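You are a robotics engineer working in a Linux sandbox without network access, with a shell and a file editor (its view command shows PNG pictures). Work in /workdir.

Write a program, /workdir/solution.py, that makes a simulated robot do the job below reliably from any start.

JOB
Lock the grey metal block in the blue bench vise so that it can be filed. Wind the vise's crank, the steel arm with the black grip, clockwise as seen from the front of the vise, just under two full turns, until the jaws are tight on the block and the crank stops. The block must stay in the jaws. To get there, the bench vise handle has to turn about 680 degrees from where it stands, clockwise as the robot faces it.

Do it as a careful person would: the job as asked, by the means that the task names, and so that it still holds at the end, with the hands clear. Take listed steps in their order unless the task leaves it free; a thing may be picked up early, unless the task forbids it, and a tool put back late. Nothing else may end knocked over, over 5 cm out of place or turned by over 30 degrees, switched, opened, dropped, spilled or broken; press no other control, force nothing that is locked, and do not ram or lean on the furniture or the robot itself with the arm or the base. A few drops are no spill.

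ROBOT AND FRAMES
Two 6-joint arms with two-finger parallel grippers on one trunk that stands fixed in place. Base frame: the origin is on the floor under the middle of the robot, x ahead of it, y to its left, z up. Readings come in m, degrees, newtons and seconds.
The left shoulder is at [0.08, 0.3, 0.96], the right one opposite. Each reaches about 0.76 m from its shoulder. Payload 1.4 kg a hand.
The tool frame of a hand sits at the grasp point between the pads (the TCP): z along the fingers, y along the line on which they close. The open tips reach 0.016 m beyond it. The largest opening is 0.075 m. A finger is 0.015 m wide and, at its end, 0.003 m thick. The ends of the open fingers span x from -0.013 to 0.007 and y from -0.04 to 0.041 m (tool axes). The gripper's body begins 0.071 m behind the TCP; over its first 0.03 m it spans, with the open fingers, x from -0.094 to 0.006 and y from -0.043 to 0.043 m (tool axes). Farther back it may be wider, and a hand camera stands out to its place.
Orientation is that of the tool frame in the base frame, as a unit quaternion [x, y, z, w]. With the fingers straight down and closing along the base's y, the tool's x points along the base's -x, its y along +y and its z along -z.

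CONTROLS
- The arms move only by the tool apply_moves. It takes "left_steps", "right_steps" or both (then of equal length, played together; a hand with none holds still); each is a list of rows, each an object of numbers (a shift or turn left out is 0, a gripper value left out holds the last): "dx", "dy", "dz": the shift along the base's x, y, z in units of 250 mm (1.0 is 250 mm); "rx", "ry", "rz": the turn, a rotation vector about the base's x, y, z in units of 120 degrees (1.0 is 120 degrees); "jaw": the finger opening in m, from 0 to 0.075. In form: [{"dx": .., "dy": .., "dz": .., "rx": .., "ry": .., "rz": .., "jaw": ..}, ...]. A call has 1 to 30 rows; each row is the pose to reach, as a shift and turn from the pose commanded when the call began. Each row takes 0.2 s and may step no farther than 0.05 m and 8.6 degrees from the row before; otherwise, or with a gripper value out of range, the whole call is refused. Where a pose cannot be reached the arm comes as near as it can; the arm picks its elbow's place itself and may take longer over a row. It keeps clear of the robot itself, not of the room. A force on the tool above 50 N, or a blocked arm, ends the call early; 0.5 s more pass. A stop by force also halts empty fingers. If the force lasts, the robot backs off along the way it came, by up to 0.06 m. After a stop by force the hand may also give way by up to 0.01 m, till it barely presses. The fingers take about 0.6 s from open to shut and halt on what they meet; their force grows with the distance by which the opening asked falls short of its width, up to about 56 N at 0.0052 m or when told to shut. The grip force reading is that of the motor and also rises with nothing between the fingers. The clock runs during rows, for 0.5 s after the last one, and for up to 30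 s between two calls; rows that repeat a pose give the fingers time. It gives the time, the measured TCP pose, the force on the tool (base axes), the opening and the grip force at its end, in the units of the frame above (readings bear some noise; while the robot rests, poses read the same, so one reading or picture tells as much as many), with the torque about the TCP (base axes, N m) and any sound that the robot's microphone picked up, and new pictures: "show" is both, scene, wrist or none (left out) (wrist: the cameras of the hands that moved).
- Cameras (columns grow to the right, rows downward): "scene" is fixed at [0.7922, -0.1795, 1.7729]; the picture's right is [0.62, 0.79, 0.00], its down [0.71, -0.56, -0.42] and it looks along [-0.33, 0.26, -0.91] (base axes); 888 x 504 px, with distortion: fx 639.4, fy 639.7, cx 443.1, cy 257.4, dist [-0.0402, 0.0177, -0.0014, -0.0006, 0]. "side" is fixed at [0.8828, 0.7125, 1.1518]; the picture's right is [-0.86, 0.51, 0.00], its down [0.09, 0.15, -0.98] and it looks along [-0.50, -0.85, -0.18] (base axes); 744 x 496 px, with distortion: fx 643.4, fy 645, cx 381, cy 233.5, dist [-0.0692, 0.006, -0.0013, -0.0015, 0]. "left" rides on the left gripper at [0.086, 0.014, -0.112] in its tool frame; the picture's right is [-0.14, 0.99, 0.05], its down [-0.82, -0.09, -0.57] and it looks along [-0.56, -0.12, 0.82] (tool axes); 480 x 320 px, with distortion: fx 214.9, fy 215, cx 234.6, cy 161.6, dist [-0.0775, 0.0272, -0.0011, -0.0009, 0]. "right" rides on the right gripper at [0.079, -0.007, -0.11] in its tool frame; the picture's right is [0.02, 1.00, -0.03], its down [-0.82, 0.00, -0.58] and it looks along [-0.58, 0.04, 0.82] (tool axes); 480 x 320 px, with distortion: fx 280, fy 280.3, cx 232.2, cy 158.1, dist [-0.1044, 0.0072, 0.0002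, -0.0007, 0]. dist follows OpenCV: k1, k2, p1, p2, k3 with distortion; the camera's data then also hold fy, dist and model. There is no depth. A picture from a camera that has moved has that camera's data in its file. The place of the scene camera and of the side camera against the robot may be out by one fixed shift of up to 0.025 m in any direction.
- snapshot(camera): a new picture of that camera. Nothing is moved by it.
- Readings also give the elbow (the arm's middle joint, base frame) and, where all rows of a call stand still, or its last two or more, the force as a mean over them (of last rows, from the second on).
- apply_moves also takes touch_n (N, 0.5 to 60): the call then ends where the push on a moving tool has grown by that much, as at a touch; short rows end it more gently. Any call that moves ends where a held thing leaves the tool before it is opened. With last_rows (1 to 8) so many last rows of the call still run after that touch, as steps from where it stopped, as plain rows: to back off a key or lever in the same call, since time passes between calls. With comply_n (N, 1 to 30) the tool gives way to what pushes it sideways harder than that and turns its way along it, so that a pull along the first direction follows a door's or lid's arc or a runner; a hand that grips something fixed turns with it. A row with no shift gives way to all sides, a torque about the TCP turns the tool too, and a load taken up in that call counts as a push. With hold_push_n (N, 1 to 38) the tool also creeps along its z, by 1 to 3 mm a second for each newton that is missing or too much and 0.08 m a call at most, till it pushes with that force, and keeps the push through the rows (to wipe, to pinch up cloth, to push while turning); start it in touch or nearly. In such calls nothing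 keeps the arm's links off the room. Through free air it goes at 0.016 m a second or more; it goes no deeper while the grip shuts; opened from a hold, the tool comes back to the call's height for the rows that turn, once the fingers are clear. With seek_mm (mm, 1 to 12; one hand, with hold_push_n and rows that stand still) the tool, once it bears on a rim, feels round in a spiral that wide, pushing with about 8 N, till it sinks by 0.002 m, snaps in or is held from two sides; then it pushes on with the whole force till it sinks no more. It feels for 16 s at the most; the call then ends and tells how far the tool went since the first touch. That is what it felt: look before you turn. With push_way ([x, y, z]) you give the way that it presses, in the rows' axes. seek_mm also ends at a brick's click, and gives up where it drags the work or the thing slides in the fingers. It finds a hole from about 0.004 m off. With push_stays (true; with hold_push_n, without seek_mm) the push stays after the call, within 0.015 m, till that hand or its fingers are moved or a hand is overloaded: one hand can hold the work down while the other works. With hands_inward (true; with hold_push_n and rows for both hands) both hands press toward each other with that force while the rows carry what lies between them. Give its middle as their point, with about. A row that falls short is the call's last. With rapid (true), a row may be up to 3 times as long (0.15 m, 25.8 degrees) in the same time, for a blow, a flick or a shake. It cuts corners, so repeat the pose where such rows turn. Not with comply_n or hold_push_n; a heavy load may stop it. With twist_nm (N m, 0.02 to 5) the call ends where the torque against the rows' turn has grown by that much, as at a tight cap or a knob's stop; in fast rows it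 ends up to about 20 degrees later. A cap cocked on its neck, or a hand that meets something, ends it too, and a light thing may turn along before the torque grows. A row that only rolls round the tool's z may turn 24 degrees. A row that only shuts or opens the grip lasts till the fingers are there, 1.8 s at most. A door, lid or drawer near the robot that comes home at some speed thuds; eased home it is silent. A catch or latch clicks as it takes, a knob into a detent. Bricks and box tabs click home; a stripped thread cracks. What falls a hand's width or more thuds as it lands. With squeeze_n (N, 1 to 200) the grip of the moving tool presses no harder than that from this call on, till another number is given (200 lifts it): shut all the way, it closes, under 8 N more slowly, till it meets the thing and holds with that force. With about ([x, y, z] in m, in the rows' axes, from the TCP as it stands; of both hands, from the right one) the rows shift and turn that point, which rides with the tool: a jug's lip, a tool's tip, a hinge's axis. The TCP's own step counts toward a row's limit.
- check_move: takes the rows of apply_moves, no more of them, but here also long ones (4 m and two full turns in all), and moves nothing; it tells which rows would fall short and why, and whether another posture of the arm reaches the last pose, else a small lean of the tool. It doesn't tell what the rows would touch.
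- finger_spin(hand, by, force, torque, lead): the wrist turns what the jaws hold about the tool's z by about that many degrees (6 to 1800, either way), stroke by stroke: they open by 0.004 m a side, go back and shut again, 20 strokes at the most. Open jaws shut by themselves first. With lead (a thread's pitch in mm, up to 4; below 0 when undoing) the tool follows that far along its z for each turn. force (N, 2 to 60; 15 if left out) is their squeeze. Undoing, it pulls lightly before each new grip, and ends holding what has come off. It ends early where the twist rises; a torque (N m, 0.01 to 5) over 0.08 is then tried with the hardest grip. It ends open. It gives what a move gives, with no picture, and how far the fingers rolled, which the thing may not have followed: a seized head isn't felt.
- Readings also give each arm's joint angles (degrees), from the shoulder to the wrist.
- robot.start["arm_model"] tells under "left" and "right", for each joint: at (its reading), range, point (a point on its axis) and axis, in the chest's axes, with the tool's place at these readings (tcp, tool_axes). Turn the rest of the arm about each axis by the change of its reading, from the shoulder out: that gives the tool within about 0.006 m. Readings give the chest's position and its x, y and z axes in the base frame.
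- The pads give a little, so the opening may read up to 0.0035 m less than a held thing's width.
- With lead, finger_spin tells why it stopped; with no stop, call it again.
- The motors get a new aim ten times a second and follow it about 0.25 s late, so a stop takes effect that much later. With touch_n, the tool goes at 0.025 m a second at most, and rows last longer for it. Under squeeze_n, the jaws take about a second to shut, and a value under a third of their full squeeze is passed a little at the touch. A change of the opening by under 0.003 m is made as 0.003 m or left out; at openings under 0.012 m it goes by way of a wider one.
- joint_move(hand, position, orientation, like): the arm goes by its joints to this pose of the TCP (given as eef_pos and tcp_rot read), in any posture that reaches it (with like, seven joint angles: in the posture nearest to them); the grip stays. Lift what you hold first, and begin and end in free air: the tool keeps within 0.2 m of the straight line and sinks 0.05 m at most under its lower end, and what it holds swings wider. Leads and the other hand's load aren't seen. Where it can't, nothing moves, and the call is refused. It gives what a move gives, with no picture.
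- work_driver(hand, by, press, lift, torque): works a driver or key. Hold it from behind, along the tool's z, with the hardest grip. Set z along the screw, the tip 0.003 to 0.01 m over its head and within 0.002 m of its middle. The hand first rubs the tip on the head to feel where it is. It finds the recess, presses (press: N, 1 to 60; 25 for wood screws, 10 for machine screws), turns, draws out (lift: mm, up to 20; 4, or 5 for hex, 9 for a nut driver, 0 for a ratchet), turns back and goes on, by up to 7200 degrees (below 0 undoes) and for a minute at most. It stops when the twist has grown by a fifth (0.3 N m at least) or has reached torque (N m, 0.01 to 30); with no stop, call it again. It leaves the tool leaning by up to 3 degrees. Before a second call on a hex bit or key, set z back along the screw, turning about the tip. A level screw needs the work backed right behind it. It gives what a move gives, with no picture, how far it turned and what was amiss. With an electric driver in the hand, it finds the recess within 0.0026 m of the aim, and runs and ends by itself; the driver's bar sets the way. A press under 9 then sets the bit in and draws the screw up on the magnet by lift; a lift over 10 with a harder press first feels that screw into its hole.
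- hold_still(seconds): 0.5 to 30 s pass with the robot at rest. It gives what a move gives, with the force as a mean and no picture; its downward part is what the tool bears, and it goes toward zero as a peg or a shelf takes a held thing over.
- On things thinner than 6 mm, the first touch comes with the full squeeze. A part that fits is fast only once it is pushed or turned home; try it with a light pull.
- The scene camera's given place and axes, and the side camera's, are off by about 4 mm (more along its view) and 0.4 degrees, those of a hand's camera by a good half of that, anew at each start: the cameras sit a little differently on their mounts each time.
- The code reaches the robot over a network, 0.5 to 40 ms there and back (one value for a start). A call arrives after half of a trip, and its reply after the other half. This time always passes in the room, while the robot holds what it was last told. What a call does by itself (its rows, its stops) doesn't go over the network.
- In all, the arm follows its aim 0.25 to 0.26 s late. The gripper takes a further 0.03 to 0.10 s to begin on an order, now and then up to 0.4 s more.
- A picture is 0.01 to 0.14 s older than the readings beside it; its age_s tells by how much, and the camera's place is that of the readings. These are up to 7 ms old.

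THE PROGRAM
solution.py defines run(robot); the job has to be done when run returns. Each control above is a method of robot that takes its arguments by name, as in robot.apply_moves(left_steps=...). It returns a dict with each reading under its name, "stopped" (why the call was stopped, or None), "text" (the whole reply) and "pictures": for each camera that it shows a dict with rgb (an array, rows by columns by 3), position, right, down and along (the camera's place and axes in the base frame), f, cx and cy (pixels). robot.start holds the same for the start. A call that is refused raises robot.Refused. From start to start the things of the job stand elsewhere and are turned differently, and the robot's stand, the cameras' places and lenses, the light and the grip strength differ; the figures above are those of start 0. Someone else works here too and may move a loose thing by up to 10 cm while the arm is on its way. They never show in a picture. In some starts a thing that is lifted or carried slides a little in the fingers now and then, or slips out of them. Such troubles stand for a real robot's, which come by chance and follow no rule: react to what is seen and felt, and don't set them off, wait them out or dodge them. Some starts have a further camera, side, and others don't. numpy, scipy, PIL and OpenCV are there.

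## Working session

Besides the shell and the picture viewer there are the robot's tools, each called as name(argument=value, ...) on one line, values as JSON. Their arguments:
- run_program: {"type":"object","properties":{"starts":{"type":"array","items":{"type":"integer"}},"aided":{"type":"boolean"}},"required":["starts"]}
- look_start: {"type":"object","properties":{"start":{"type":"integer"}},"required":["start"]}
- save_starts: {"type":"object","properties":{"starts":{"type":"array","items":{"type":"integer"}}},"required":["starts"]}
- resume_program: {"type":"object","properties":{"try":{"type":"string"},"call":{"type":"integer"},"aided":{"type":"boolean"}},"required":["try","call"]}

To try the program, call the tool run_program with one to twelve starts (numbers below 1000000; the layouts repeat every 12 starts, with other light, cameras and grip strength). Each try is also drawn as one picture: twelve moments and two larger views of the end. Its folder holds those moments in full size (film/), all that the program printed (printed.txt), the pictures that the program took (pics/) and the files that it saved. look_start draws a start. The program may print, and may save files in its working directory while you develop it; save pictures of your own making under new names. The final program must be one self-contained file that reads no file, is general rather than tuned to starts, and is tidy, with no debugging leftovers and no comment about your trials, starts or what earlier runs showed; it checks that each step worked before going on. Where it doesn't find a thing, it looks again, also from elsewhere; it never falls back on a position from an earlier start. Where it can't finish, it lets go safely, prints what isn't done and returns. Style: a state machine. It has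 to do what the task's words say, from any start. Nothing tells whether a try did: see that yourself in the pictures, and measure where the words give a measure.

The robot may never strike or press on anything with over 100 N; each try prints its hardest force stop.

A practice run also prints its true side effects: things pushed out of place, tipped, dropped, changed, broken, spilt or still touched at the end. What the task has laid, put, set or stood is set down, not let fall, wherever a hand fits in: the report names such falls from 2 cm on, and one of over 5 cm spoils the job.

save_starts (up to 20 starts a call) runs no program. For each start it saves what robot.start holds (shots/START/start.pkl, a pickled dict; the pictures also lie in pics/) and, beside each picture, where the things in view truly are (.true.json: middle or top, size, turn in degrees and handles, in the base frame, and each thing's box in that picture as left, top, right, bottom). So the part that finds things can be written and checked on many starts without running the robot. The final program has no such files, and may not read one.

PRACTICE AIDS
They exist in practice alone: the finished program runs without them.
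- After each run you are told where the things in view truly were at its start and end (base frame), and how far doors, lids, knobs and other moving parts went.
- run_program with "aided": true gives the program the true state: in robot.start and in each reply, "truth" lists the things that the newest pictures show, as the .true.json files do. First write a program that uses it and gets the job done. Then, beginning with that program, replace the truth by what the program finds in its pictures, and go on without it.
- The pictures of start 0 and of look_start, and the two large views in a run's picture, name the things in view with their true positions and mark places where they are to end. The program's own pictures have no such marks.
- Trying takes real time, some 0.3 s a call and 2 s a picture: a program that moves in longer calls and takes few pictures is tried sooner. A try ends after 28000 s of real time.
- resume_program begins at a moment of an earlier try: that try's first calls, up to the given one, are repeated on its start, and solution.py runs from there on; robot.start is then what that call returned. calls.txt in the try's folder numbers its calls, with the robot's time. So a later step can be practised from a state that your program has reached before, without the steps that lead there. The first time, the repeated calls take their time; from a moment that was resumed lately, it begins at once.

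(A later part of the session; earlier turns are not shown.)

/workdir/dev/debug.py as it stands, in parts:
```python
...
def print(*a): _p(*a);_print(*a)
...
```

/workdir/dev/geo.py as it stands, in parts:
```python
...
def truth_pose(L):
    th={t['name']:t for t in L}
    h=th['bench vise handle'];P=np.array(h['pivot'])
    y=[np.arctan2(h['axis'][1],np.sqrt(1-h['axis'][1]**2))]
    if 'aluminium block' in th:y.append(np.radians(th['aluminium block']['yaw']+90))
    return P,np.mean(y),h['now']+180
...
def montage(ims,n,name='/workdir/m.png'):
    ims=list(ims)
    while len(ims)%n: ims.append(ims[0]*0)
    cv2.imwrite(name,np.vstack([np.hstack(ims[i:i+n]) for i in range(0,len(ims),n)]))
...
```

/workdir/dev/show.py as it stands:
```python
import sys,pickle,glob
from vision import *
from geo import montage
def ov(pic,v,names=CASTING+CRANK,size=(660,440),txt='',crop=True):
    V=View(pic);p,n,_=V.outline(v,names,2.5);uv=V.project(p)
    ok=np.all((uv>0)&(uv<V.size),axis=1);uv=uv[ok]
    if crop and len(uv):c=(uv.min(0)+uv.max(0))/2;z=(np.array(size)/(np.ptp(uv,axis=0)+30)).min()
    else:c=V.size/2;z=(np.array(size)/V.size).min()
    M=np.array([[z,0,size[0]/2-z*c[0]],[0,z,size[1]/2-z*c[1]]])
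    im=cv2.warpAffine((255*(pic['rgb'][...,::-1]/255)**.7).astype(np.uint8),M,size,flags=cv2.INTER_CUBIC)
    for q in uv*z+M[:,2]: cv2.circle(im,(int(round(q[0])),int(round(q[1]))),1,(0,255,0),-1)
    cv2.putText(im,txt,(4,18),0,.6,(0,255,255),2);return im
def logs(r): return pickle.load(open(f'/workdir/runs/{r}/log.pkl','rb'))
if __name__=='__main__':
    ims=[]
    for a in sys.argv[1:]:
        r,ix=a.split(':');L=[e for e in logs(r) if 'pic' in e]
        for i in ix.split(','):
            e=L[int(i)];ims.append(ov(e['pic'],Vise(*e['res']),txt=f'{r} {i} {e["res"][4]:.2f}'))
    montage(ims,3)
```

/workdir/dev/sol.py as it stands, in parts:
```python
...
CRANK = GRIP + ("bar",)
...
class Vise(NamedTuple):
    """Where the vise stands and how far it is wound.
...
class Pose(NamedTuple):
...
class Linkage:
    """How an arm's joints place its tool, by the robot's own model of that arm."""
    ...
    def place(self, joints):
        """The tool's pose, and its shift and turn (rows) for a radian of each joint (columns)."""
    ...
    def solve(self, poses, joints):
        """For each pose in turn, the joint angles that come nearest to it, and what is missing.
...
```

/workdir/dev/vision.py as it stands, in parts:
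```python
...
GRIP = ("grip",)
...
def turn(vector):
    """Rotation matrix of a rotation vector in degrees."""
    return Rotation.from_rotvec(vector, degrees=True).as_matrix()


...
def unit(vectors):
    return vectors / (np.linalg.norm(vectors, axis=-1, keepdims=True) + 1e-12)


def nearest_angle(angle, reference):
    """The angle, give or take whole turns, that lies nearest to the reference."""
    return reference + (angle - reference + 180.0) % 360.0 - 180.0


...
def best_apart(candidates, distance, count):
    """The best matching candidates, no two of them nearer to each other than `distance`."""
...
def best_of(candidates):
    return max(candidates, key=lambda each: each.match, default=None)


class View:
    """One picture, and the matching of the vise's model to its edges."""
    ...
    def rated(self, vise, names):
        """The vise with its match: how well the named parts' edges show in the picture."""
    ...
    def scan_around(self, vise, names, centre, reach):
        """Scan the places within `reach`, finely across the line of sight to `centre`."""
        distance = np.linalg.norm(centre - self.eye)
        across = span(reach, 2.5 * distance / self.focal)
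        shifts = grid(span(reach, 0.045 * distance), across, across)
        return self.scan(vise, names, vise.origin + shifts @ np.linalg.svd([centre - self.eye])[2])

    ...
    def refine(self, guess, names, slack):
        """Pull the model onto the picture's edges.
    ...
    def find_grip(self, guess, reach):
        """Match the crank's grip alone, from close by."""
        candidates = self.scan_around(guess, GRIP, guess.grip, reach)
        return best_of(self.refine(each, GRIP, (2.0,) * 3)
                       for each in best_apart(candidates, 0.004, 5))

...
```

```bash
cd /workdir; for s in 18 20 22; do echo == $s; grep -m1 -B6 -A3 'blocked' runs/014_start$s/log.txt | grep -v 'halted\|!!' | cut -c1-185; done; echo == 13; grep -v halted runs/014_start13/log.txt | head -32 | cut -c1-185
```

```text
== 18
 92.2 wind      r ang 668.3 [671.1] err [  4.3  -5.8 -15. ] rot [-4.3  1.2 -0.3] F [-4.3 -7.6 -5. ] op 21.8 eff 0.2 tilt [ 1.  -0.4] O [ 87.5 -58.  138.5  43.1]
 93.0 wind      r ang 673.5 [675.8] err [  4.5  -5.2 -18.4] rot [-5.8  1.7 -0.4] F [-6.8 -9.5 -7.4] op 21.8 eff 0.6 tilt [ 1.  -0.6] O [ 86.7 -57.2 138.9  47.9]
 93.7 wind      r ang 676.2 [678.3] err [  4.8  -3.5 -26.3] rot [-8.7  2.3 -0.4] F [-0.7 -3.4 -2.2] op 21.8 eff 0.6 tilt [ 1.  -0.8] O [ 86.3 -56.8 139.1  50.7]
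 95.7 press9    r ang 676.2 [678.3] err [ 18.8  20.8 -91.7] rot [-14.2  13.5   0.2] F [-2.  -7.5 -6.8] op 21.8 eff 0.6 tilt [ 0.5 -1. ] O [ 86.3 -57.4 139.   50.5]
 97.2 press13   r ang 678.5 [678.5] err [  29.6   37.2 -134.2] rot [-19.8  19.3   0.5] F [ -3.4  -6.3 -12.7] op 21.8 eff 0.6 tilt [ 0.3 -1.1] O [ 86.2 -57.7 139.   50.6]
 98.7 press17   r ang 680.2 [679.3] err [  43.4   56.  -174.1] rot [-24.6  25.1   0.9] F [ -1.4  -6.1 -14.1] op 21.8 eff 0.6 tilt [-0.  -1.2] O [ 86.1 -57.9 139.   51.4]
100.8 press21   r ang 682.1 [680.5] err [0. 0. 0.] rot [0. 0. 0.] F [-3.6 -5.2 -1.8] op 21.9 eff 0.6 tilt [ 1.4 -0.9] O [ 86.  -55.6 139.5  52.5]
Setback: the hand lost its hold while tightening.
== 20
 97.8 wind      r ang 678.7 [676.0] err [  0.3  -1.6 -14.4] rot [-5.6  0.5  0.5] F [-6.6 -9.9 -4.7] op 22.4 eff 0.2 tilt [0.2 0.3] O [ 98.8 -65.8 133.8  55.8]
 98.7 wind      r ang 680.2 [676.8] err [  0.5   0.9 -23.8] rot [-6.   1.6  0.6] F [-6.2 -8.  -5.8] op 22.4 eff 0.2 tilt [1.  0.4] O [ 98.6 -64.7 134.3  62.3]
100.7 press8    r ang 680.2 [676.9] err [ 10.3  23.3 -87.2] rot [-13.1  13.1   2. ] F [-1.7 -5.8 -5.3] op 22.4 eff 0.2 tilt [0.2 0.5] O [ 98.6 -65.5 133.9  62.3]
102.2 press12   r ang 682.8 [677.9] err [  19.9   38.4 -129.7] rot [-17.6  18.9   2.3] F [ -5.3  -8.5 -11.6] op 22.1 eff 0.2 tilt [-0.3  0.3] O [ 98.5 -65.9 133.9  63.2]
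103.8 press16   r ang 685.2 [679.2] err [  32.6   55.3 -169.7] rot [-22.9  25.    2.7] F [ -8.  -11.8 -12.7] op 22.1 eff 0.2 tilt [-0.5  0.2] O [ 98.4 -66.1 133.8  64.5]
105.3 press20   r ang 687.9 [680.6] err [  48.6   73.  -209.2] rot [-28.3  30.4   2.5] F [ -8.8 -10.7 -17.3] op 22.1 eff 0.2 tilt [-0.9  0.3] O [ 98.3 -66.2 133.8  66. ]
107.4 press24   r ang 690.7 [681.4] err [0. 0. 0.] rot [0. 0. 0.] F [-6.1 -7.1 -2.4] op 22.1 eff 0.2 tilt [0.4 2.4] O [ 99.8 -63.7 131.7  68.9]
Setback: the hand lost its hold while tightening.
== 22
 98.2 wind      r ang 663.3 [667.0] err [ -2.   16.5 -42.9] rot [-8.3  4.9  1.6] F [-12.2  -6.7 -11.5] op 21.7 eff 3.1 tilt [1.7 0.3] O [104.5 -62.7 127.1  40. ]
 98.9 wind      r ang 666.5 [670.2] err [ -1.6  19.  -51.2] rot [-9.3  6.   1.9] F [-6.5 -6.  -8.5] op 21.7 eff 3.9 tilt [1.7 0.2] O [104.2 -62.3 127.1  43.3]
 99.7 wind      r ang 668.9 [672.6] err [ -1.4  23.1 -61. ] rot [-11.2   7.    2.2] F [-5.6 -4.8 -7.4] op 21.7 eff 3.9 tilt [1.5 0.2] O [104.  -62.1 127.2  45.7]
101.4 press12   r ang 668.9 [672.8] err [  14.6   47.4 -120.3] rot [-16.3  19.2   3.6] F [ 0.1 -0.2 -9.5] op 21.7 eff 3.9 tilt [1.1 0. ] O [104.  -62.5 127.   46. ]
102.9 press16   r ang 670.7 [674.5] err [  27.    65.4 -158.6] rot [-19.8  25.1   4.7] F [ -0.6  -1.2 -14. ] op 21.7 eff 3.9 tilt [ 0.6 -0.2] O [103.9 -62.9 126.9  47.5]
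104.5 press20   r ang 673.1 [677.1] err [  42.6   85.1 -195.5] rot [-23.9  31.4   5.7] F [  1.7   0.2 -17. ] op 21.7 eff 3.9 tilt [ 0.2 -0.4] O [103.8 -63.3 126.8  50. ]
106.5 press24   r ang 676.5 [679.3] err [0. 0. 0.] rot [0. 0. 0.] F [-5.  -5.9 -3.3] op 21.7 eff 3.9 tilt [1.4 0.6] O [103.9 -60.8 126.7  51.8]
Setback: the hand lost its hold while tightening.
== 13
    find_vise [ 594.1 -119.   950.6] 0.67
  0.0 survey    r ang 0.0 [0.0] err [0. 0. 0.] rot [0. 0. 0.] F [0.2 0.1 0.2] op 75.0 eff 0.0 tilt [57.3  0.3] O [ 594.1 -119.   950.6]
  3.9 prepare   r ang 0.0 [0.0] err [0. 0. 0.] rot [0. 0. 0.] F [0.2 0.1 0.2] op 75.0 eff 0.0 tilt [57.3  0.3] O [ 594.1 -119.   950.6]
    find_vise_near match 0.68 crank 0.78 dgrip [ -0.3 -19.8   2.4] drot [-2.   0.9  0.6] ang -0.5 in tool [-30.4  69.6 172.4]
  8.2 inspect   r ang -0.5 [0.0] err [-0.4 -1.2  1.9] rot [0.5 0.1 0.4] F [-2.5 -3.2 -2.5] op 75.0 eff 0.0 tilt [48.3  0.7] O [ 596.4 -135.8  957.7]
    find_grip match 0.74 crank 0.74 dgrip [-0.   9.5 -3.4] drot [ 0.1  1.4 -0.6] ang -0.5 in tool [-13.3   9.1  70.8]
 13.0 approach  r ang -0.5 [0.0] err [0.1 0.3 5.6] rot [ 0.9 -0.2 -0.1] F [-0.3  0.2  2.5] op 75.0 eff 0.0 tilt [-0.2 -0.1] O [ 596.5 -126.2  954.6]
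    find_grip match 0.81 crank 0.65 dgrip [4.5 5.1 0.2] drot [-0.  -0.7 -3.9] ang -0.5 in tool [-9.1 -1.8  6.4]
    find_grip match 0.85 crank 0.69 dgrip [-1.4 -0.6  0.2] drot [-0.1 -0.5 -4.2] ang -0.5 in tool [-3.5 -0.9  1.2]
 19.5 grasp     r ang -1.3 [-0.5] err [-1.8 -0.4  3. ] rot [ 0.2 -0.  -0.1] F [-3.2 -3.   1.6] op 21.9 eff 0.0 tilt [-0.  -0.1] O [ 599.6 -121.8  955.2]
 21.3 wind      r ang 27.5 [25.9] err [ 0.9  0.3 -1.8] rot [-2.2 -0.3 -0.2] F [ 3.7  3.6 -2.6] op 21.9 eff 0.0 tilt [-0.3 -0.3] O [103.3 -50.1 141.8 -64.8]
 22.8 wind      r ang 58.3 [55.1] err [1.7 1.  1.2] rot [-1.7 -0.9  0.1] F [ 4.   2.9 -2.8] op 21.6 eff 0.0 tilt [-1.   0.1] O [109.6 -45.2 138.4 -36.2]
 24.5 wind      r ang 90.8 [86.2] err [2.8 3.3 3.8] rot [-1.4 -1.3  0.8] F [ 1.   0.4 -1.4] op 21.6 eff 0.0 tilt [-1.4  0.8] O [119.9 -44.5 132.1  -5.2]
 26.3 wind      r ang 123.4 [118.5] err [3.6 5.7 4. ] rot [-1.4 -1.5  1.6] F [ 2.7  0.8 -2.2] op 21.9 eff 0.0 tilt [-1.5  1.6] O [131.9 -50.3 123.7  27.5]
 28.0 wind      r ang 155.4 [150.4] err [4.9 8.7 3. ] rot [-1.8 -1.5  2.2] F [ 4.4  0.6 -3.2] op 21.6 eff 0.0 tilt [-1.5  2.3] O [141.7 -63.5 115.8  60. ]
 29.9 wind      r ang 187.4 [183.0] err [ 5.6 11.9  3. ] rot [-1.1 -0.8  3. ] F [2.7 0.8 0.1] op 21.6 eff 0.0 tilt [-0.8  3. ] O [145.2 -83.2 113.2  93. ]
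 29.9 wind      r ang 187.4 [183.0] err [ 5.6 11.9  3. ] rot [-1.1 -0.8  3. ] F [2.7 0.8 0.1] op 21.6 eff 0.0 tilt [-0.8  3. ] O [145.2 -83.2 113.2  93. ]
 30.6 press0    r ang 187.4 [185.2] err [ 5.3 12.3 -1. ] rot [-0.9 -0.3  2.8] F [ 3.7 -1.4 -3.5] op 21.6 eff 0.0 tilt [-1.   2.9] O [145.1 -84.4 113.3  95.1]
    !! apply_moves ["right hand out of reach, approached as far as the arm can: row 1 (row 1: the arm can't take that pose from this posture; short by 0.0 m and 3.0 degrees)"]
 32.8 open_hand r ang 189.5 [185.2] err [ 5.9 13.8 -1.6] rot [-0.9 -0.1  3.2] F [ 0.1 -0.3  0.3] op 74.4 eff 0.0 tilt [-0.8  3.4] O [ 602.8 -122.2  955.2]
 38.5 regrip    r ang 189.5 [185.2] err [-1.1  0.9 -2.1] rot [-0.2  0.5 -3. ] F [-1.7  1.5 -0.5] op 74.4 eff 0.0 tilt [ 0.4 -3. ] O [ 602.8 -122.2  955.2]
    find_grip match 0.82 crank 0.82 dgrip [ 1.4 -1.3  2.2] drot [-0.2 -0.  -4.6] ang 189.5 in tool [-3.9 -0.2  4.7]
 41.0 grasp     r ang 188.1 [185.1] err [-1.   0.8 -2.3] rot [-0.6  0.4 -3.1] F [-2.5  0.9 -3.6] op 21.9 eff 0.0 tilt [ 0.4 -3.1] O [ 604.1 -123.2  955.1]
 42.8 wind      r ang 213.5 [212.0] err [-3.   1.7 -7.6] rot [-1.5  0.6 -1.6] F [-5.8 -0.1 -7.3] op 21.9 eff 0.0 tilt [ 0.6 -1.6] O [135.9 -86.5 123.3 -56. ]
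    !! apply_moves ['right hand out of reach, approached as far as the arm can: row 3 (row 3: joint 4 at its end (1 is at the shoulder); short by 0.009 m and 5.0 degrees)']
Setback: the arm was stopped while winding.
 43.9 wind      r ang 213.5 [222.1] err [ -3.4   6.1 -16.1] rot [-6.4  1.  -0.7] F [ -9.4  -0.8 -10.1] op 21.9 eff 0.0 tilt [ 0.9 -0.7] O [134.6 -86.4 125.1 -45.5]
 44.6 press0    r ang 223.0 [221.9] err [-2.4  2.9 -7.2] rot [-3.4  1.1 -0.7] F [-1.8 -2.1  1.1] op 21.6 eff 0.0 tilt [ 1.1 -0.7] O [134.7 -86.5 125.1 -45.9]
 46.1 open_hand r ang 221.8 [221.9] err [-0.2  1.7 -7.3] rot [-5.5  0.1 -1.9] F [-1.3  0.9 -0.4] op 74.7 eff 0.0 tilt [ 0.  -1.8] O [ 604.7 -123.3  955.1]
    !! apply_moves ['right hand out of reach, approached as far as the arm can: row 4 (row 4: joint 4 at its end (1 is at the shoulder); short by 0.013 m and 0.0 degrees)']
Setback: the hand did not come free.
 47.5 recover   r ang 221.8 [221.9] err [14.2  5.7 -1.6] rot [-7.5 -1.6 -1.9] F [2.7 1.3 2.1] op 74.7 eff 0.0 tilt [-2.4 -0.4] O [ 604.7 -123.3  955.1]
```

```bash
cd /workdir; grep -m1 -B9 -A3 'left the fingers' runs/014_start18/log.txt | cut -c1-185; echo; grep -m1 -B9 -A3 'did not shut' runs/014_start22/log.txt | cut -c1-185; for s in 12 13 14 15 16 21 23; do grep -B1 ' tighten ' runs/014_start$s/log.txt | head -1| cut -c1-185; done
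```

```text
103.0 open_hand r ang 678.1 [680.5] err [ 0.8 -8.4 10.3] rot [ 1.5 -1.3 -1.2] F [-1.9 -3.1 -0.5] op 75.0 eff 0.0 tilt [-1.2 -1.2] O [654.3  15.6 960.5]
104.8 recover   r ang 678.1 [680.5] err [1.1 2.2 3.3] rot [ 1.1 -1.1 -0.3] F [ 5.8  7.7 -1.4] op 75.0 eff 0.0 tilt [-1.1 -0.3] O [654.3  15.6 960.5]
    find_vise_near match 0.53 crank 0.63 dgrip [-5.8 -8.   5.1] drot [ 1.7 -0.5 -0. ] ang -42.0 in tool [ 18.   49.  184.4]
108.0 inspect   r ang 678.0 [680.5] err [-1.1 -1.5  4.5] rot [ 0.9 -0.4 -0.1] F [1.5 0.8 2.7] op 75.0 eff 0.0 tilt [24.7 26.4] O [648.    3.6 963.3]
    find_grip match 0.65 crank 0.56 dgrip [  8.6 -39.2  25.1] drot [-0.   0.5 -0.4] ang 678.0 in tool [-46.3  -7.6  82.1]
112.0 approach  r ang 678.0 [680.5] err [ 1.3 -3.5  2.2] rot [-0.2  0.1  0.1] F [-3.8 -7.1 -0.3] op 75.0 eff 0.0 tilt [0.1 0.1] O [659.2 -34.  989.8]
    find_grip match 0.64 crank 0.64 dgrip [14.2 -9.3  3.3] drot [-0.1  0.8  1.7] ang 678.0 in tool [-12.1  -3.1  15.5]
    find_grip match 0.56 crank 0.56 dgrip [ 3.2 -2.4  2.2] drot [-0.2  1.1  1.9] ang 678.0 in tool [-5.3 -0.7  6.6]
119.0 grasp     r ang 681.9 [680.5] err [-0.3 -0.8  6.8] rot [ 0.6 -0.9  0. ] F [-2.9 -0.6 -0.4] op 21.4 eff 0.0 tilt [-0.9  0. ] O [677.4 -44.6 995.5]
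Setback: the grip has left the fingers.
120.3 wind      r ang 681.9 [680.5] err [ -4.8   7.4 -21.1] rot [-12.5   3.8  -0.3] F [-3.6 -0.6  3.8] op 11.4 eff 0.0 tilt [ 3.  -0.8] O [ 93.3 -53.3 135.8  57.2]
121.8 open_hand r ang 681.9 [680.5] err [-0.7  4.5 -6.6] rot [-1.1  0.7  0.5] F [-0.6  0.5 -0.5] op 75.0 eff 0.0 tilt [0.7 0.5] O [677.4 -44.6 995.5]
123.6 recover   r ang 681.9 [680.5] err [ 3.4  5.8 -7.8] rot [-0.6  0.4  0.7] F [ 2.1 -0.  -0.9] op 75.0 eff 0.0 tilt [0.4 0.7] O [677.4 -44.6 995.5]

The right arm halted: out of reach.
108.7 open_hand r ang 673.9 [679.3] err [-1.9  1.8 -6.7] rot [-2.9  1.1  0.6] F [-0.4 -0.  -0.7] op 74.9 eff 0.0 tilt [1.3 0.5] O [ 673.8 -104.7  940.9]
110.5 recover   r ang 673.9 [679.3] err [1.4 0.9 3.2] rot [-4.   1.5  1.4] F [ 3.7  2.8 -1. ] op 74.9 eff 0.0 tilt [1.7 1.3] O [ 673.8 -104.7  940.9]
    find_vise_near match 0.64 crank 0.73 dgrip [ -5.9 -14.4   4.8] drot [-1.2 -0.1 -0.8] ang -40.6 in tool [ 28.7  45.4 178.6]
113.6 inspect   r ang 679.4 [679.3] err [-0.2  3.8 -2.8] rot [-1.1  0.4  0.6] F [2.6 1.9 5.1] op 74.9 eff 0.0 tilt [26.2 21.1] O [ 666.  -120.7  939. ]
    find_grip match 0.70 crank 0.63 dgrip [  7.  -33.9  26.3] drot [0.  0.2 0. ] ang 679.4 in tool [-44.7  -2.7  80.2]
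117.1 approach  r ang 679.4 [679.3] err [-0.1 -2.1 -1.3] rot [-0.5  0.5  0.2] F [-1.8 -4.1 -0.5] op 74.9 eff 0.0 tilt [0.5 0.2] O [ 671.2 -156.4  963.4]
    find_grip match 0.57 crank 0.57 dgrip [14.9 -6.4  1.2] drot [0.1 1.4 0.5] ang 679.4 in tool [-8.2 -4.  19.1]
    find_grip match 0.65 crank 0.65 dgrip [ 3.8 -1.9 -0.3] drot [-0.2  0.8  0.4] ang 679.4 in tool [-6.5  1.   6.3]
Setback: the fingers did not shut on the grip.
123.1 grasp     r ang 679.4 [679.3] err [-1.  -0.1 10.7] rot [ 1.1 -1.7  0. ] F [-2.5 -0.7 -0. ] op 9.7 eff 0.0 tilt [-1.7  0. ] O [ 689.8 -165.   964.7]
124.6 open_hand r ang 679.4 [679.3] err [-0.3 -0.7  6.6] rot [ 0.7 -1.  -0. ] F [-0.9 -0.9  0.4] op 74.7 eff 0.0 tilt [-1.  0.] O [ 689.8 -165.   964.7]
126.3 recover   r ang 679.4 [679.3] err [ 0.1  2.8 -7.1] rot [-0.5  0.7  0.7] F [1.6 2.2 0.1] op 74.7 eff 0.0 tilt [0.7 0.6] O [ 689.8 -165.   964.7]
102.9 press20   l ang 683.1 [680.0] err [   1.1   16.7 -140.9] rot [ 9.5 24.2 -2.4] F [ 13.   -2.6 -28.2] op 21.8 eff 0.3 tilt [ 0.8 -0.1] O [114.  -72.6 122.9 -56.3]
125.1 press21   r ang 679.9 [679.7] err [  37.4   74.1 -195.5] rot [-28.9  29.9   0. ] F [  7.   11.7 -24.9] op 22.2 eff 1.4 tilt [ 2.6 -0.7] O [120.2 -68.4 136.1  53.2]
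102.4 press20   l ang 683.0 [680.2] err [  -7.    19.8 -170.8] rot [ 6.1 28.4 -0.5] F [  1.4  -3.4 -20.6] op 21.8 eff 0.3 tilt [-1.2 -1.2] O [101.4 -61.8 116.6 -52.1]
105.2 press21   r ang 685.4 [681.3] err [  43.7   76.  -211.5] rot [-30.1  29.9   4.3] F [ -3.2  -8.2 -20.3] op 22.4 eff 0.8 tilt [-2.2  0.8] O [108.7 -63.2 129.6  66.4]
102.8 press20   r ang 683.9 [681.0] err [  43.8   70.4 -205.6] rot [-29.1  29.3   3.3] F [ -7.8 -10.5 -21.6] op 22.5 eff 0.0 tilt [-1.3 -0.1] O [102.6 -61.4 134.   64.2]
103.2 press21   l ang 680.5 [680.2] err [  -1.9   22.8 -182.7] rot [ 6.4 28.7 -0.3] F [  8.   -2.9 -24.4] op 22.1 eff 0.7 tilt [-1.9 -1.5] O [ 92.3 -57.6 116.7 -49.2]
103.4 press20   l ang 679.7 [679.9] err [  -0.6   22.6 -168.8] rot [ 6.9 26.8  0.1] F [ 10.6  -4.3 -26.9] op 22.6 eff 0.0 tilt [-2.5 -1.4] O [102.2 -62.7 116.5 -48.8]
```

```bash
cd /workdir/dev; cat > t8.py <<'E'
from sol import *
from show import logs,ov,montage
np.set_printoptions(suppress=True,precision=1,linewidth=200)
for s in range(12,24):
    L=logs(f'014_start{s}');st=L[0]['start'];S=[e for e in L if e['kind']=='state']
    i=[k for k,e in enumerate(S) if e['name']=='tighten'][0]
    blocked=np.allclose(S[i]['aim'][0],S[i]['pose'][0]);e=S[i-2] if blocked else S[i-1];e0=S[i-3] if blocked else S[i-2]
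    K=Linkage(st,e['hand']);(qa,_),=K.solve([Pose(*e['aim'])],e['q']);(q0,_),=K.solve([Pose(*e0['aim'])],e['q'])
    print(s,e['hand'],'last ok',qa-e['q'],'tau',-K.place(e['q'])[1].T@np.r_[e['F'],e['T']],'next BLOCKED' if blocked else '',2*qa-q0-e['q'] if blocked else '')
ims=[]
for s,ix in((18,(2,3,-1)),(22,(2,5,-1)),(20,(2,5,-1))):
    L=[e for e in logs(f'014_start{s}') if 'pic' in e]
    k=[i for i,e in enumerate(L) if e['kind']=='find_vise_near'][1]
    for i in (*ix[:2],k+1,k+2): e=L[i];ims.append(ov(e['pic'],Vise(*e['res']),names=CRANK+('hub',),size=(480,320),crop=False,txt='%d %d %.2f'%(s,i,e['res'][4])))
montage(ims,4)
E
python3 t8.py
```

```text
12 left last ok [ -4.   -8.4  -1.7 -13.4  11.8  -4.9] tau [-6.7 -8.9 -1.  -2.7  2.9 -1.2]  
13 right last ok [  3.4  -9.5  -4.5 -17.6 -14.8   8.4] tau [  5.3 -13.   -8.3  -4.8  -1.2   0.6]  
14 left last ok [ -5.4  -7.4  -2.8 -16.7  11.1  -7.4] tau [-8.3 -7.6 -3.2 -2.5  2.5 -1.3]  
15 right last ok [  4.9  -7.3  -7.9 -20.3  -7.    8.2] tau [ 6.6 -6.9 -7.1 -2.4 -1.3  1.2]  
16 right last ok [  4.8  -6.8  -7.4 -19.6  -8.6   7.4] tau [ 7.3 -7.1 -8.1 -2.5 -2.2  1. ]  
17 right last ok [  4.3  -7.4  -7.2 -19.4  -9.8   6.3] tau [ 5.8 -5.1 -5.4 -1.7 -2.2  0.8] next BLOCKED [  5.   -9.3  -8.8 -23.5 -11.1   9.6]
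18 right last ok [  4.5  -5.6  -5.5 -15.7 -10.    6.9] tau [ 6.4 -5.5 -5.4 -2.3 -1.9  1.3] next BLOCKED [  5.4  -7.3  -7.  -19.6 -11.9   8.2]
19 right last ok [  4.   -5.   -6.3 -18.3  -7.1   6.5] tau [ 6.  -6.3 -7.3 -2.5 -1.6  1.1] next BLOCKED [  4.8  -6.6  -7.6 -22.6  -8.8   8. ]
20 right last ok [  4.1  -8.3  -6.4 -19.8  -8.6   7.4] tau [ 6.3 -6.5 -7.3 -2.2 -2.5  0.9] next BLOCKED [  4.8 -11.2  -7.2 -22.9  -9.6  10.7]
21 left last ok [ -5.9  -8.1  -3.  -15.4  11.6  -7. ] tau [-8.9 -8.8 -2.8 -2.4  2.9 -1.3]  
22 right last ok [  4.9  -6.4  -5.8 -20.1 -13.4   5.3] tau [ 7.5 -7.4 -5.9 -2.9 -2.5  0.5] next BLOCKED [  5.9  -8.1  -7.2 -24.4 -15.3   8.2]
23 left last ok [ -5.6  -7.9  -2.6 -14.3  10.5  -6.2] tau [-9.  -8.5 -1.7 -2.2  2.8 -1.2]  
```

View /workdir/m.png

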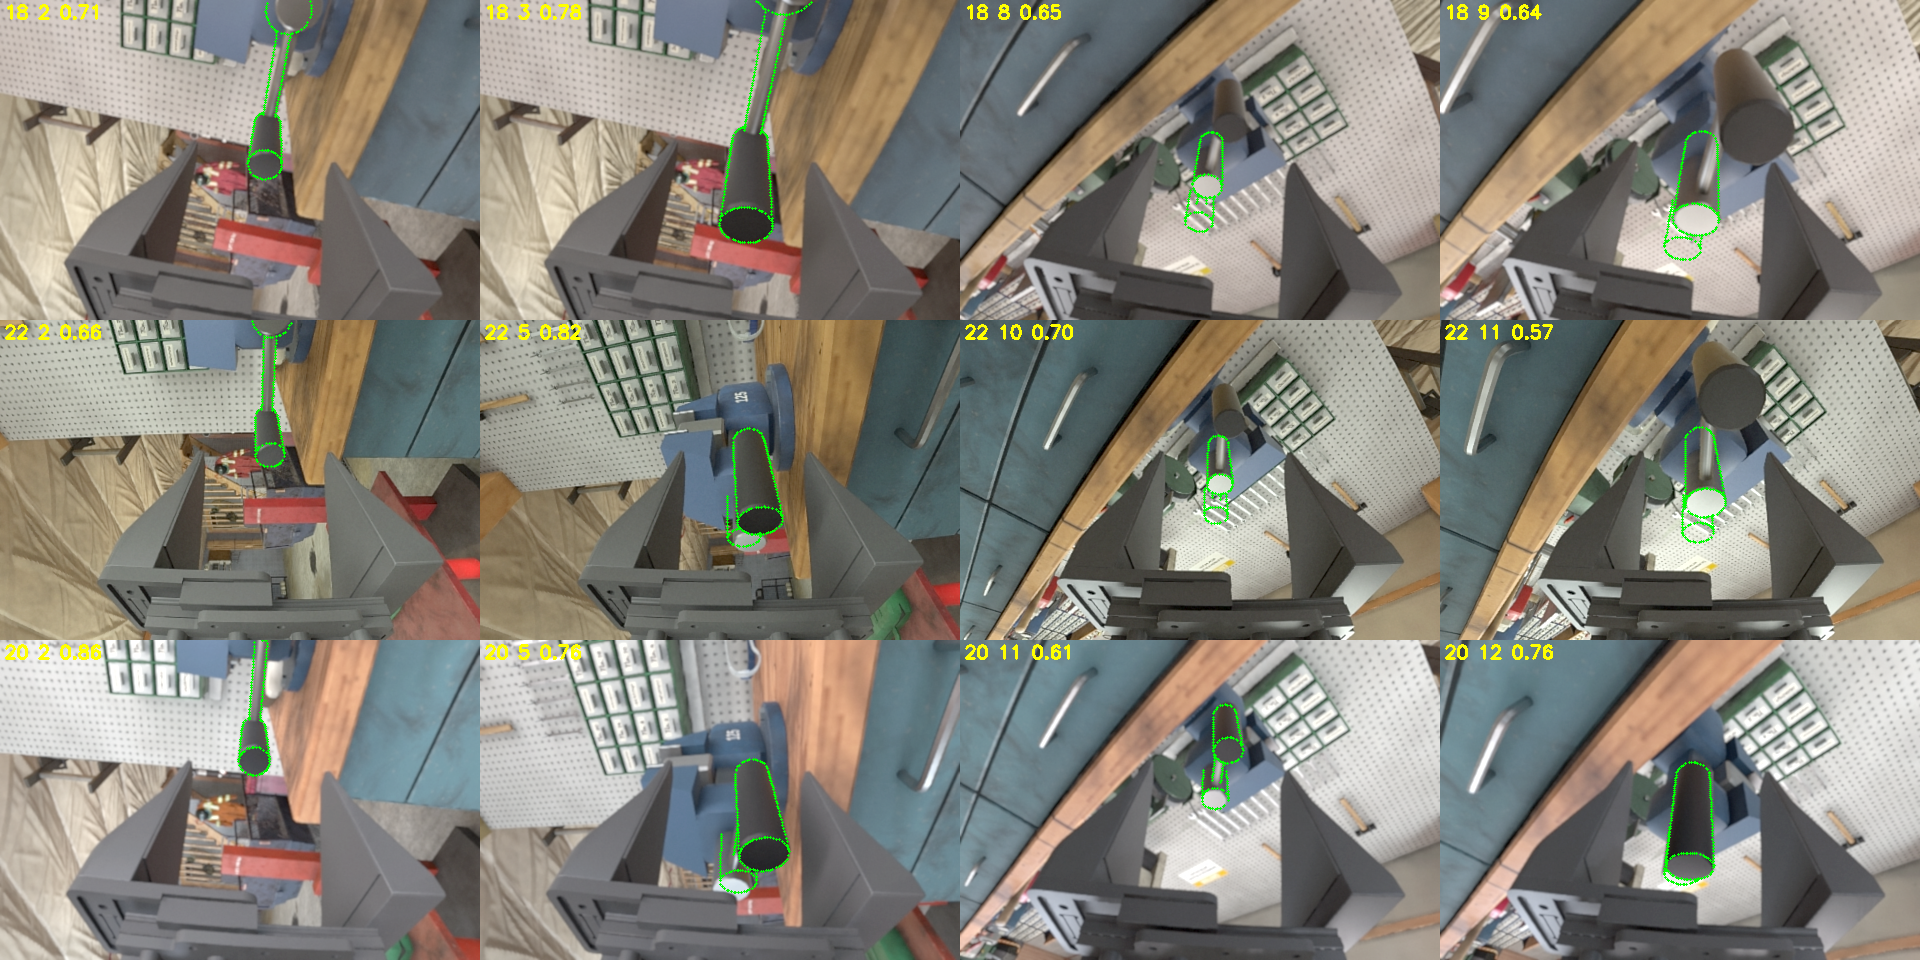

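```bash
cd /workdir/dev; cat > t9.py <<'E'
import os,sys,time
os.environ['OMP_NUM_THREADS']='1';os.environ['OPENBLAS_NUM_THREADS']='1'
from vision import *
from show import logs,ov,montage
from geo import truth_pose
import pickle
from multiprocessing import Pool
ALL=CRANK+('hub',)
D=[]
for s in range(12,24):
    for i,e in enumerate([e for e in logs(f'014_start{s}') if 'pic' in e]):
        if e['kind']=='find_grip':
            P,yaw,a=truth_pose(e['truth']);tv=Vise(P,turn(Z*np.degrees(yaw)),a)
            g=Vise(*e['guess']);r=Vise(*e['res'])
            if np.linalg.norm(g.grip-tv.grip)>.04: continue
            e['far']=((g.grip-e['tcp'][0])@e['tcp'][1])[2]>.04;e['s']=s;e['i']=i
            e['bad']=np.linalg.norm(r.grip-g.grip)>.035
            D.append(e)
def v0(V,g,reach): return V.find_grip(g,reach)
def v1(V,g,reach):
    C=[]
    for d in(-4,0,4):
        h=g._replace(axes=g.axes@turn(X*d));h=h._replace(origin=h.origin+g.grip-h.grip)
        C+=best_apart(V.scan_around(h,ALL,g.grip,reach),.004,2)
    b=best_of(V.refine(c,ALL,(3,)*3) for c in C)
    return b
def v2(V,g,reach):
    C=[V.refine(c,GRIP,(2,)*3) for c in best_apart(V.scan_around(g,GRIP,g.grip,reach),.004,5)+best_apart(V.scan_around(g,ALL,g.grip,reach),.004,3)]
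    return max(C,key=lambda c:c.match+V.refine(c,ALL,(3,)*3).match)
def f(k):
    e=D[k];V=View(e['pic']);rng=np.random.default_rng(k);out=[]
    for t in range(3):
        g=Vise(*e['guess']);g=g._replace(origin=g.origin+(t>0)*unit(rng.normal(size=3))*(.012 if e['far'] else .008))
        out.append([tuple(v(V,g,.03 if e['far'] else .02)) for v in(v0,v1,v2)])
    return out
if __name__=='__main__':
    R=Pool().map(f,range(len(D)));pickle.dump(R,open('t9.pkl','wb'))
    E=[];M=[]
    for e,r in zip(D,R):
        G=np.array([[Vise(*x).grip for x in t] for t in r]);ref=np.median(G[:,1:].reshape(-1,3),0)
        E.append(np.linalg.norm(G-ref,axis=2)*1000);M.append([[x[4] for x in t] for t in r])
        if E[-1].max()>7:print(e['s'],e['i'],'far' if e['far'] else 'near',int(e['guess'][2]),E[-1].T.astype(int).tolist(),np.round(M[-1],2).T.tolist())
    E=np.array(E);M=np.array(M);far=np.array([e['far'] for e in D])
    for m in(far,~far):print(m.sum(),np.percentile(E[m],[50,90,99],axis=(0,1)).round(1).T.tolist(),np.percentile(M[m],[0,5,50],axis=(0,1)).round(2).T.tolist())
E
time python3 t9.py
```

```text
13 4 near 0 [[0, 0, 0], [8, 5, 6], [0, 0, 0]] [[0.85, 0.84, 0.84], [0.61, 0.69, 0.7], [0.85, 0.84, 0.85]]
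18 5 near 358 [[0, 0, 0], [0, 10, 0], [0, 0, 0]] [[0.78, 0.78, 0.78], [0.67, 0.69, 0.68], [0.78, 0.78, 0.78]]
18 8 far 678 [[50, 52, 54], [0, 0, 0], [0, 0, 0]] [[0.65, 0.68, 0.71], [0.69, 0.68, 0.68], [0.6, 0.59, 0.59]]
18 17 far 677 [[5, 51, 5], [4, 4, 4], [5, 4, 5]] [[0.65, 0.7, 0.65], [0.72, 0.71, 0.72], [0.65, 0.66, 0.65]]
18 21 far 677 [[49, 5, 3], [0, 0, 5], [2, 5, 1]] [[0.67, 0.62, 0.59], [0.69, 0.7, 0.7], [0.63, 0.62, 0.63]]
19 11 near 680 [[0, 0, 0], [1, 1, 1], [4, 1, 7]] [[0.73, 0.73, 0.72], [0.7, 0.68, 0.65], [0.69, 0.71, 0.7]]
20 11 far 679 [[5, 17, 0], [2, 1, 0], [5, 5, 0]] [[0.61, 0.59, 0.59], [0.68, 0.68, 0.69], [0.61, 0.57, 0.59]]
20 21 near 679 [[7, 0, 6], [0, 0, 1], [1, 0, 7]] [[0.72, 0.74, 0.71], [0.68, 0.68, 0.68], [0.71, 0.74, 0.71]]
21 3 near -3 [[0, 0, 0], [2, 7, 8], [0, 0, 1]] [[0.83, 0.83, 0.83], [0.65, 0.72, 0.7], [0.83, 0.83, 0.82]]
21 4 near -3 [[0, 0, 0], [0, 0, 7], [0, 0, 0]] [[0.84, 0.84, 0.84], [0.68, 0.68, 0.7], [0.84, 0.84, 0.84]]
22 10 far 679 [[55, 55, 1], [0, 0, 1], [1, 0, 1]] [[0.7, 0.69, 0.7], [0.75, 0.76, 0.76], [0.69, 0.68, 0.69]]
22 15 far 678 [[2, 50, 2], [1, 1, 1], [2, 1, 1]] [[0.72, 0.62, 0.72], [0.78, 0.78, 0.78], [0.72, 0.71, 0.71]]
22 16 near 678 [[3, 2, 2], [2, 2, 2], [3, 8, 2]] [[0.8, 0.77, 0.77], [0.76, 0.76, 0.75], [0.8, 0.72, 0.76]]
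22 21 far 679 [[55, 55, 1], [0, 0, 0], [1, 0, 1]] [[0.71, 0.72, 0.71], [0.76, 0.76, 0.76], [0.71, 0.7, 0.71]]
22 27 far 678 [[49, 49, 49], [0, 0, 1], [0, 0, 0]] [[0.62, 0.63, 0.62], [0.76, 0.76, 0.76], [0.68, 0.68, 0.68]]
23 2 far -7 [[0, 0, 0], [0, 7, 7], [0, 0, 0]] [[0.68, 0.68, 0.67], [0.57, 0.67, 0.66], [0.68, 0.68, 0.67]]
30 [[2.7, 49.7, 55.2], [1.9, 5.0, 7.4], [1.9, 5.0, 5.9]] [[0.59, 0.62, 0.69], [0.57, 0.65, 0.7], [0.57, 0.61, 0.69]]
92 [[0.4, 4.0, 5.9], [0.4, 3.8, 7.5], [0.2, 3.1, 6.3]] [[0.71, 0.72, 0.79], [0.57, 0.61, 0.7], [0.68, 0.7, 0.79]]
real	3m35.227s
user	6m12.183s
sys	0m29.215s
```

```bash
cd /workdir/dev; cat > t10.py <<'E'
import sys
from vision import *
from show import logs,ov,montage
from geo import truth_pose
ims=[]
for r in sys.argv[1:]:
    L=[e for e in logs(r) if e['kind']=='find_vise_near']
    for e in (L[0],L[-1]):
        a=truth_pose(e['truth'])[2] if e['truth'] else 0;v=Vise(*e['res'])
        ims.append(ov(e['pic'],v,size=(320,260),txt='%s %.2f %.2f %.1f'%(r[9:],v.match,View(e['pic']).rated(v,CRANK).match,nearest_angle(v.angle-a,0))))
montage(ims,6)
E
python3 t10.py 014_start{12..23}
```

```text
(no output)
```

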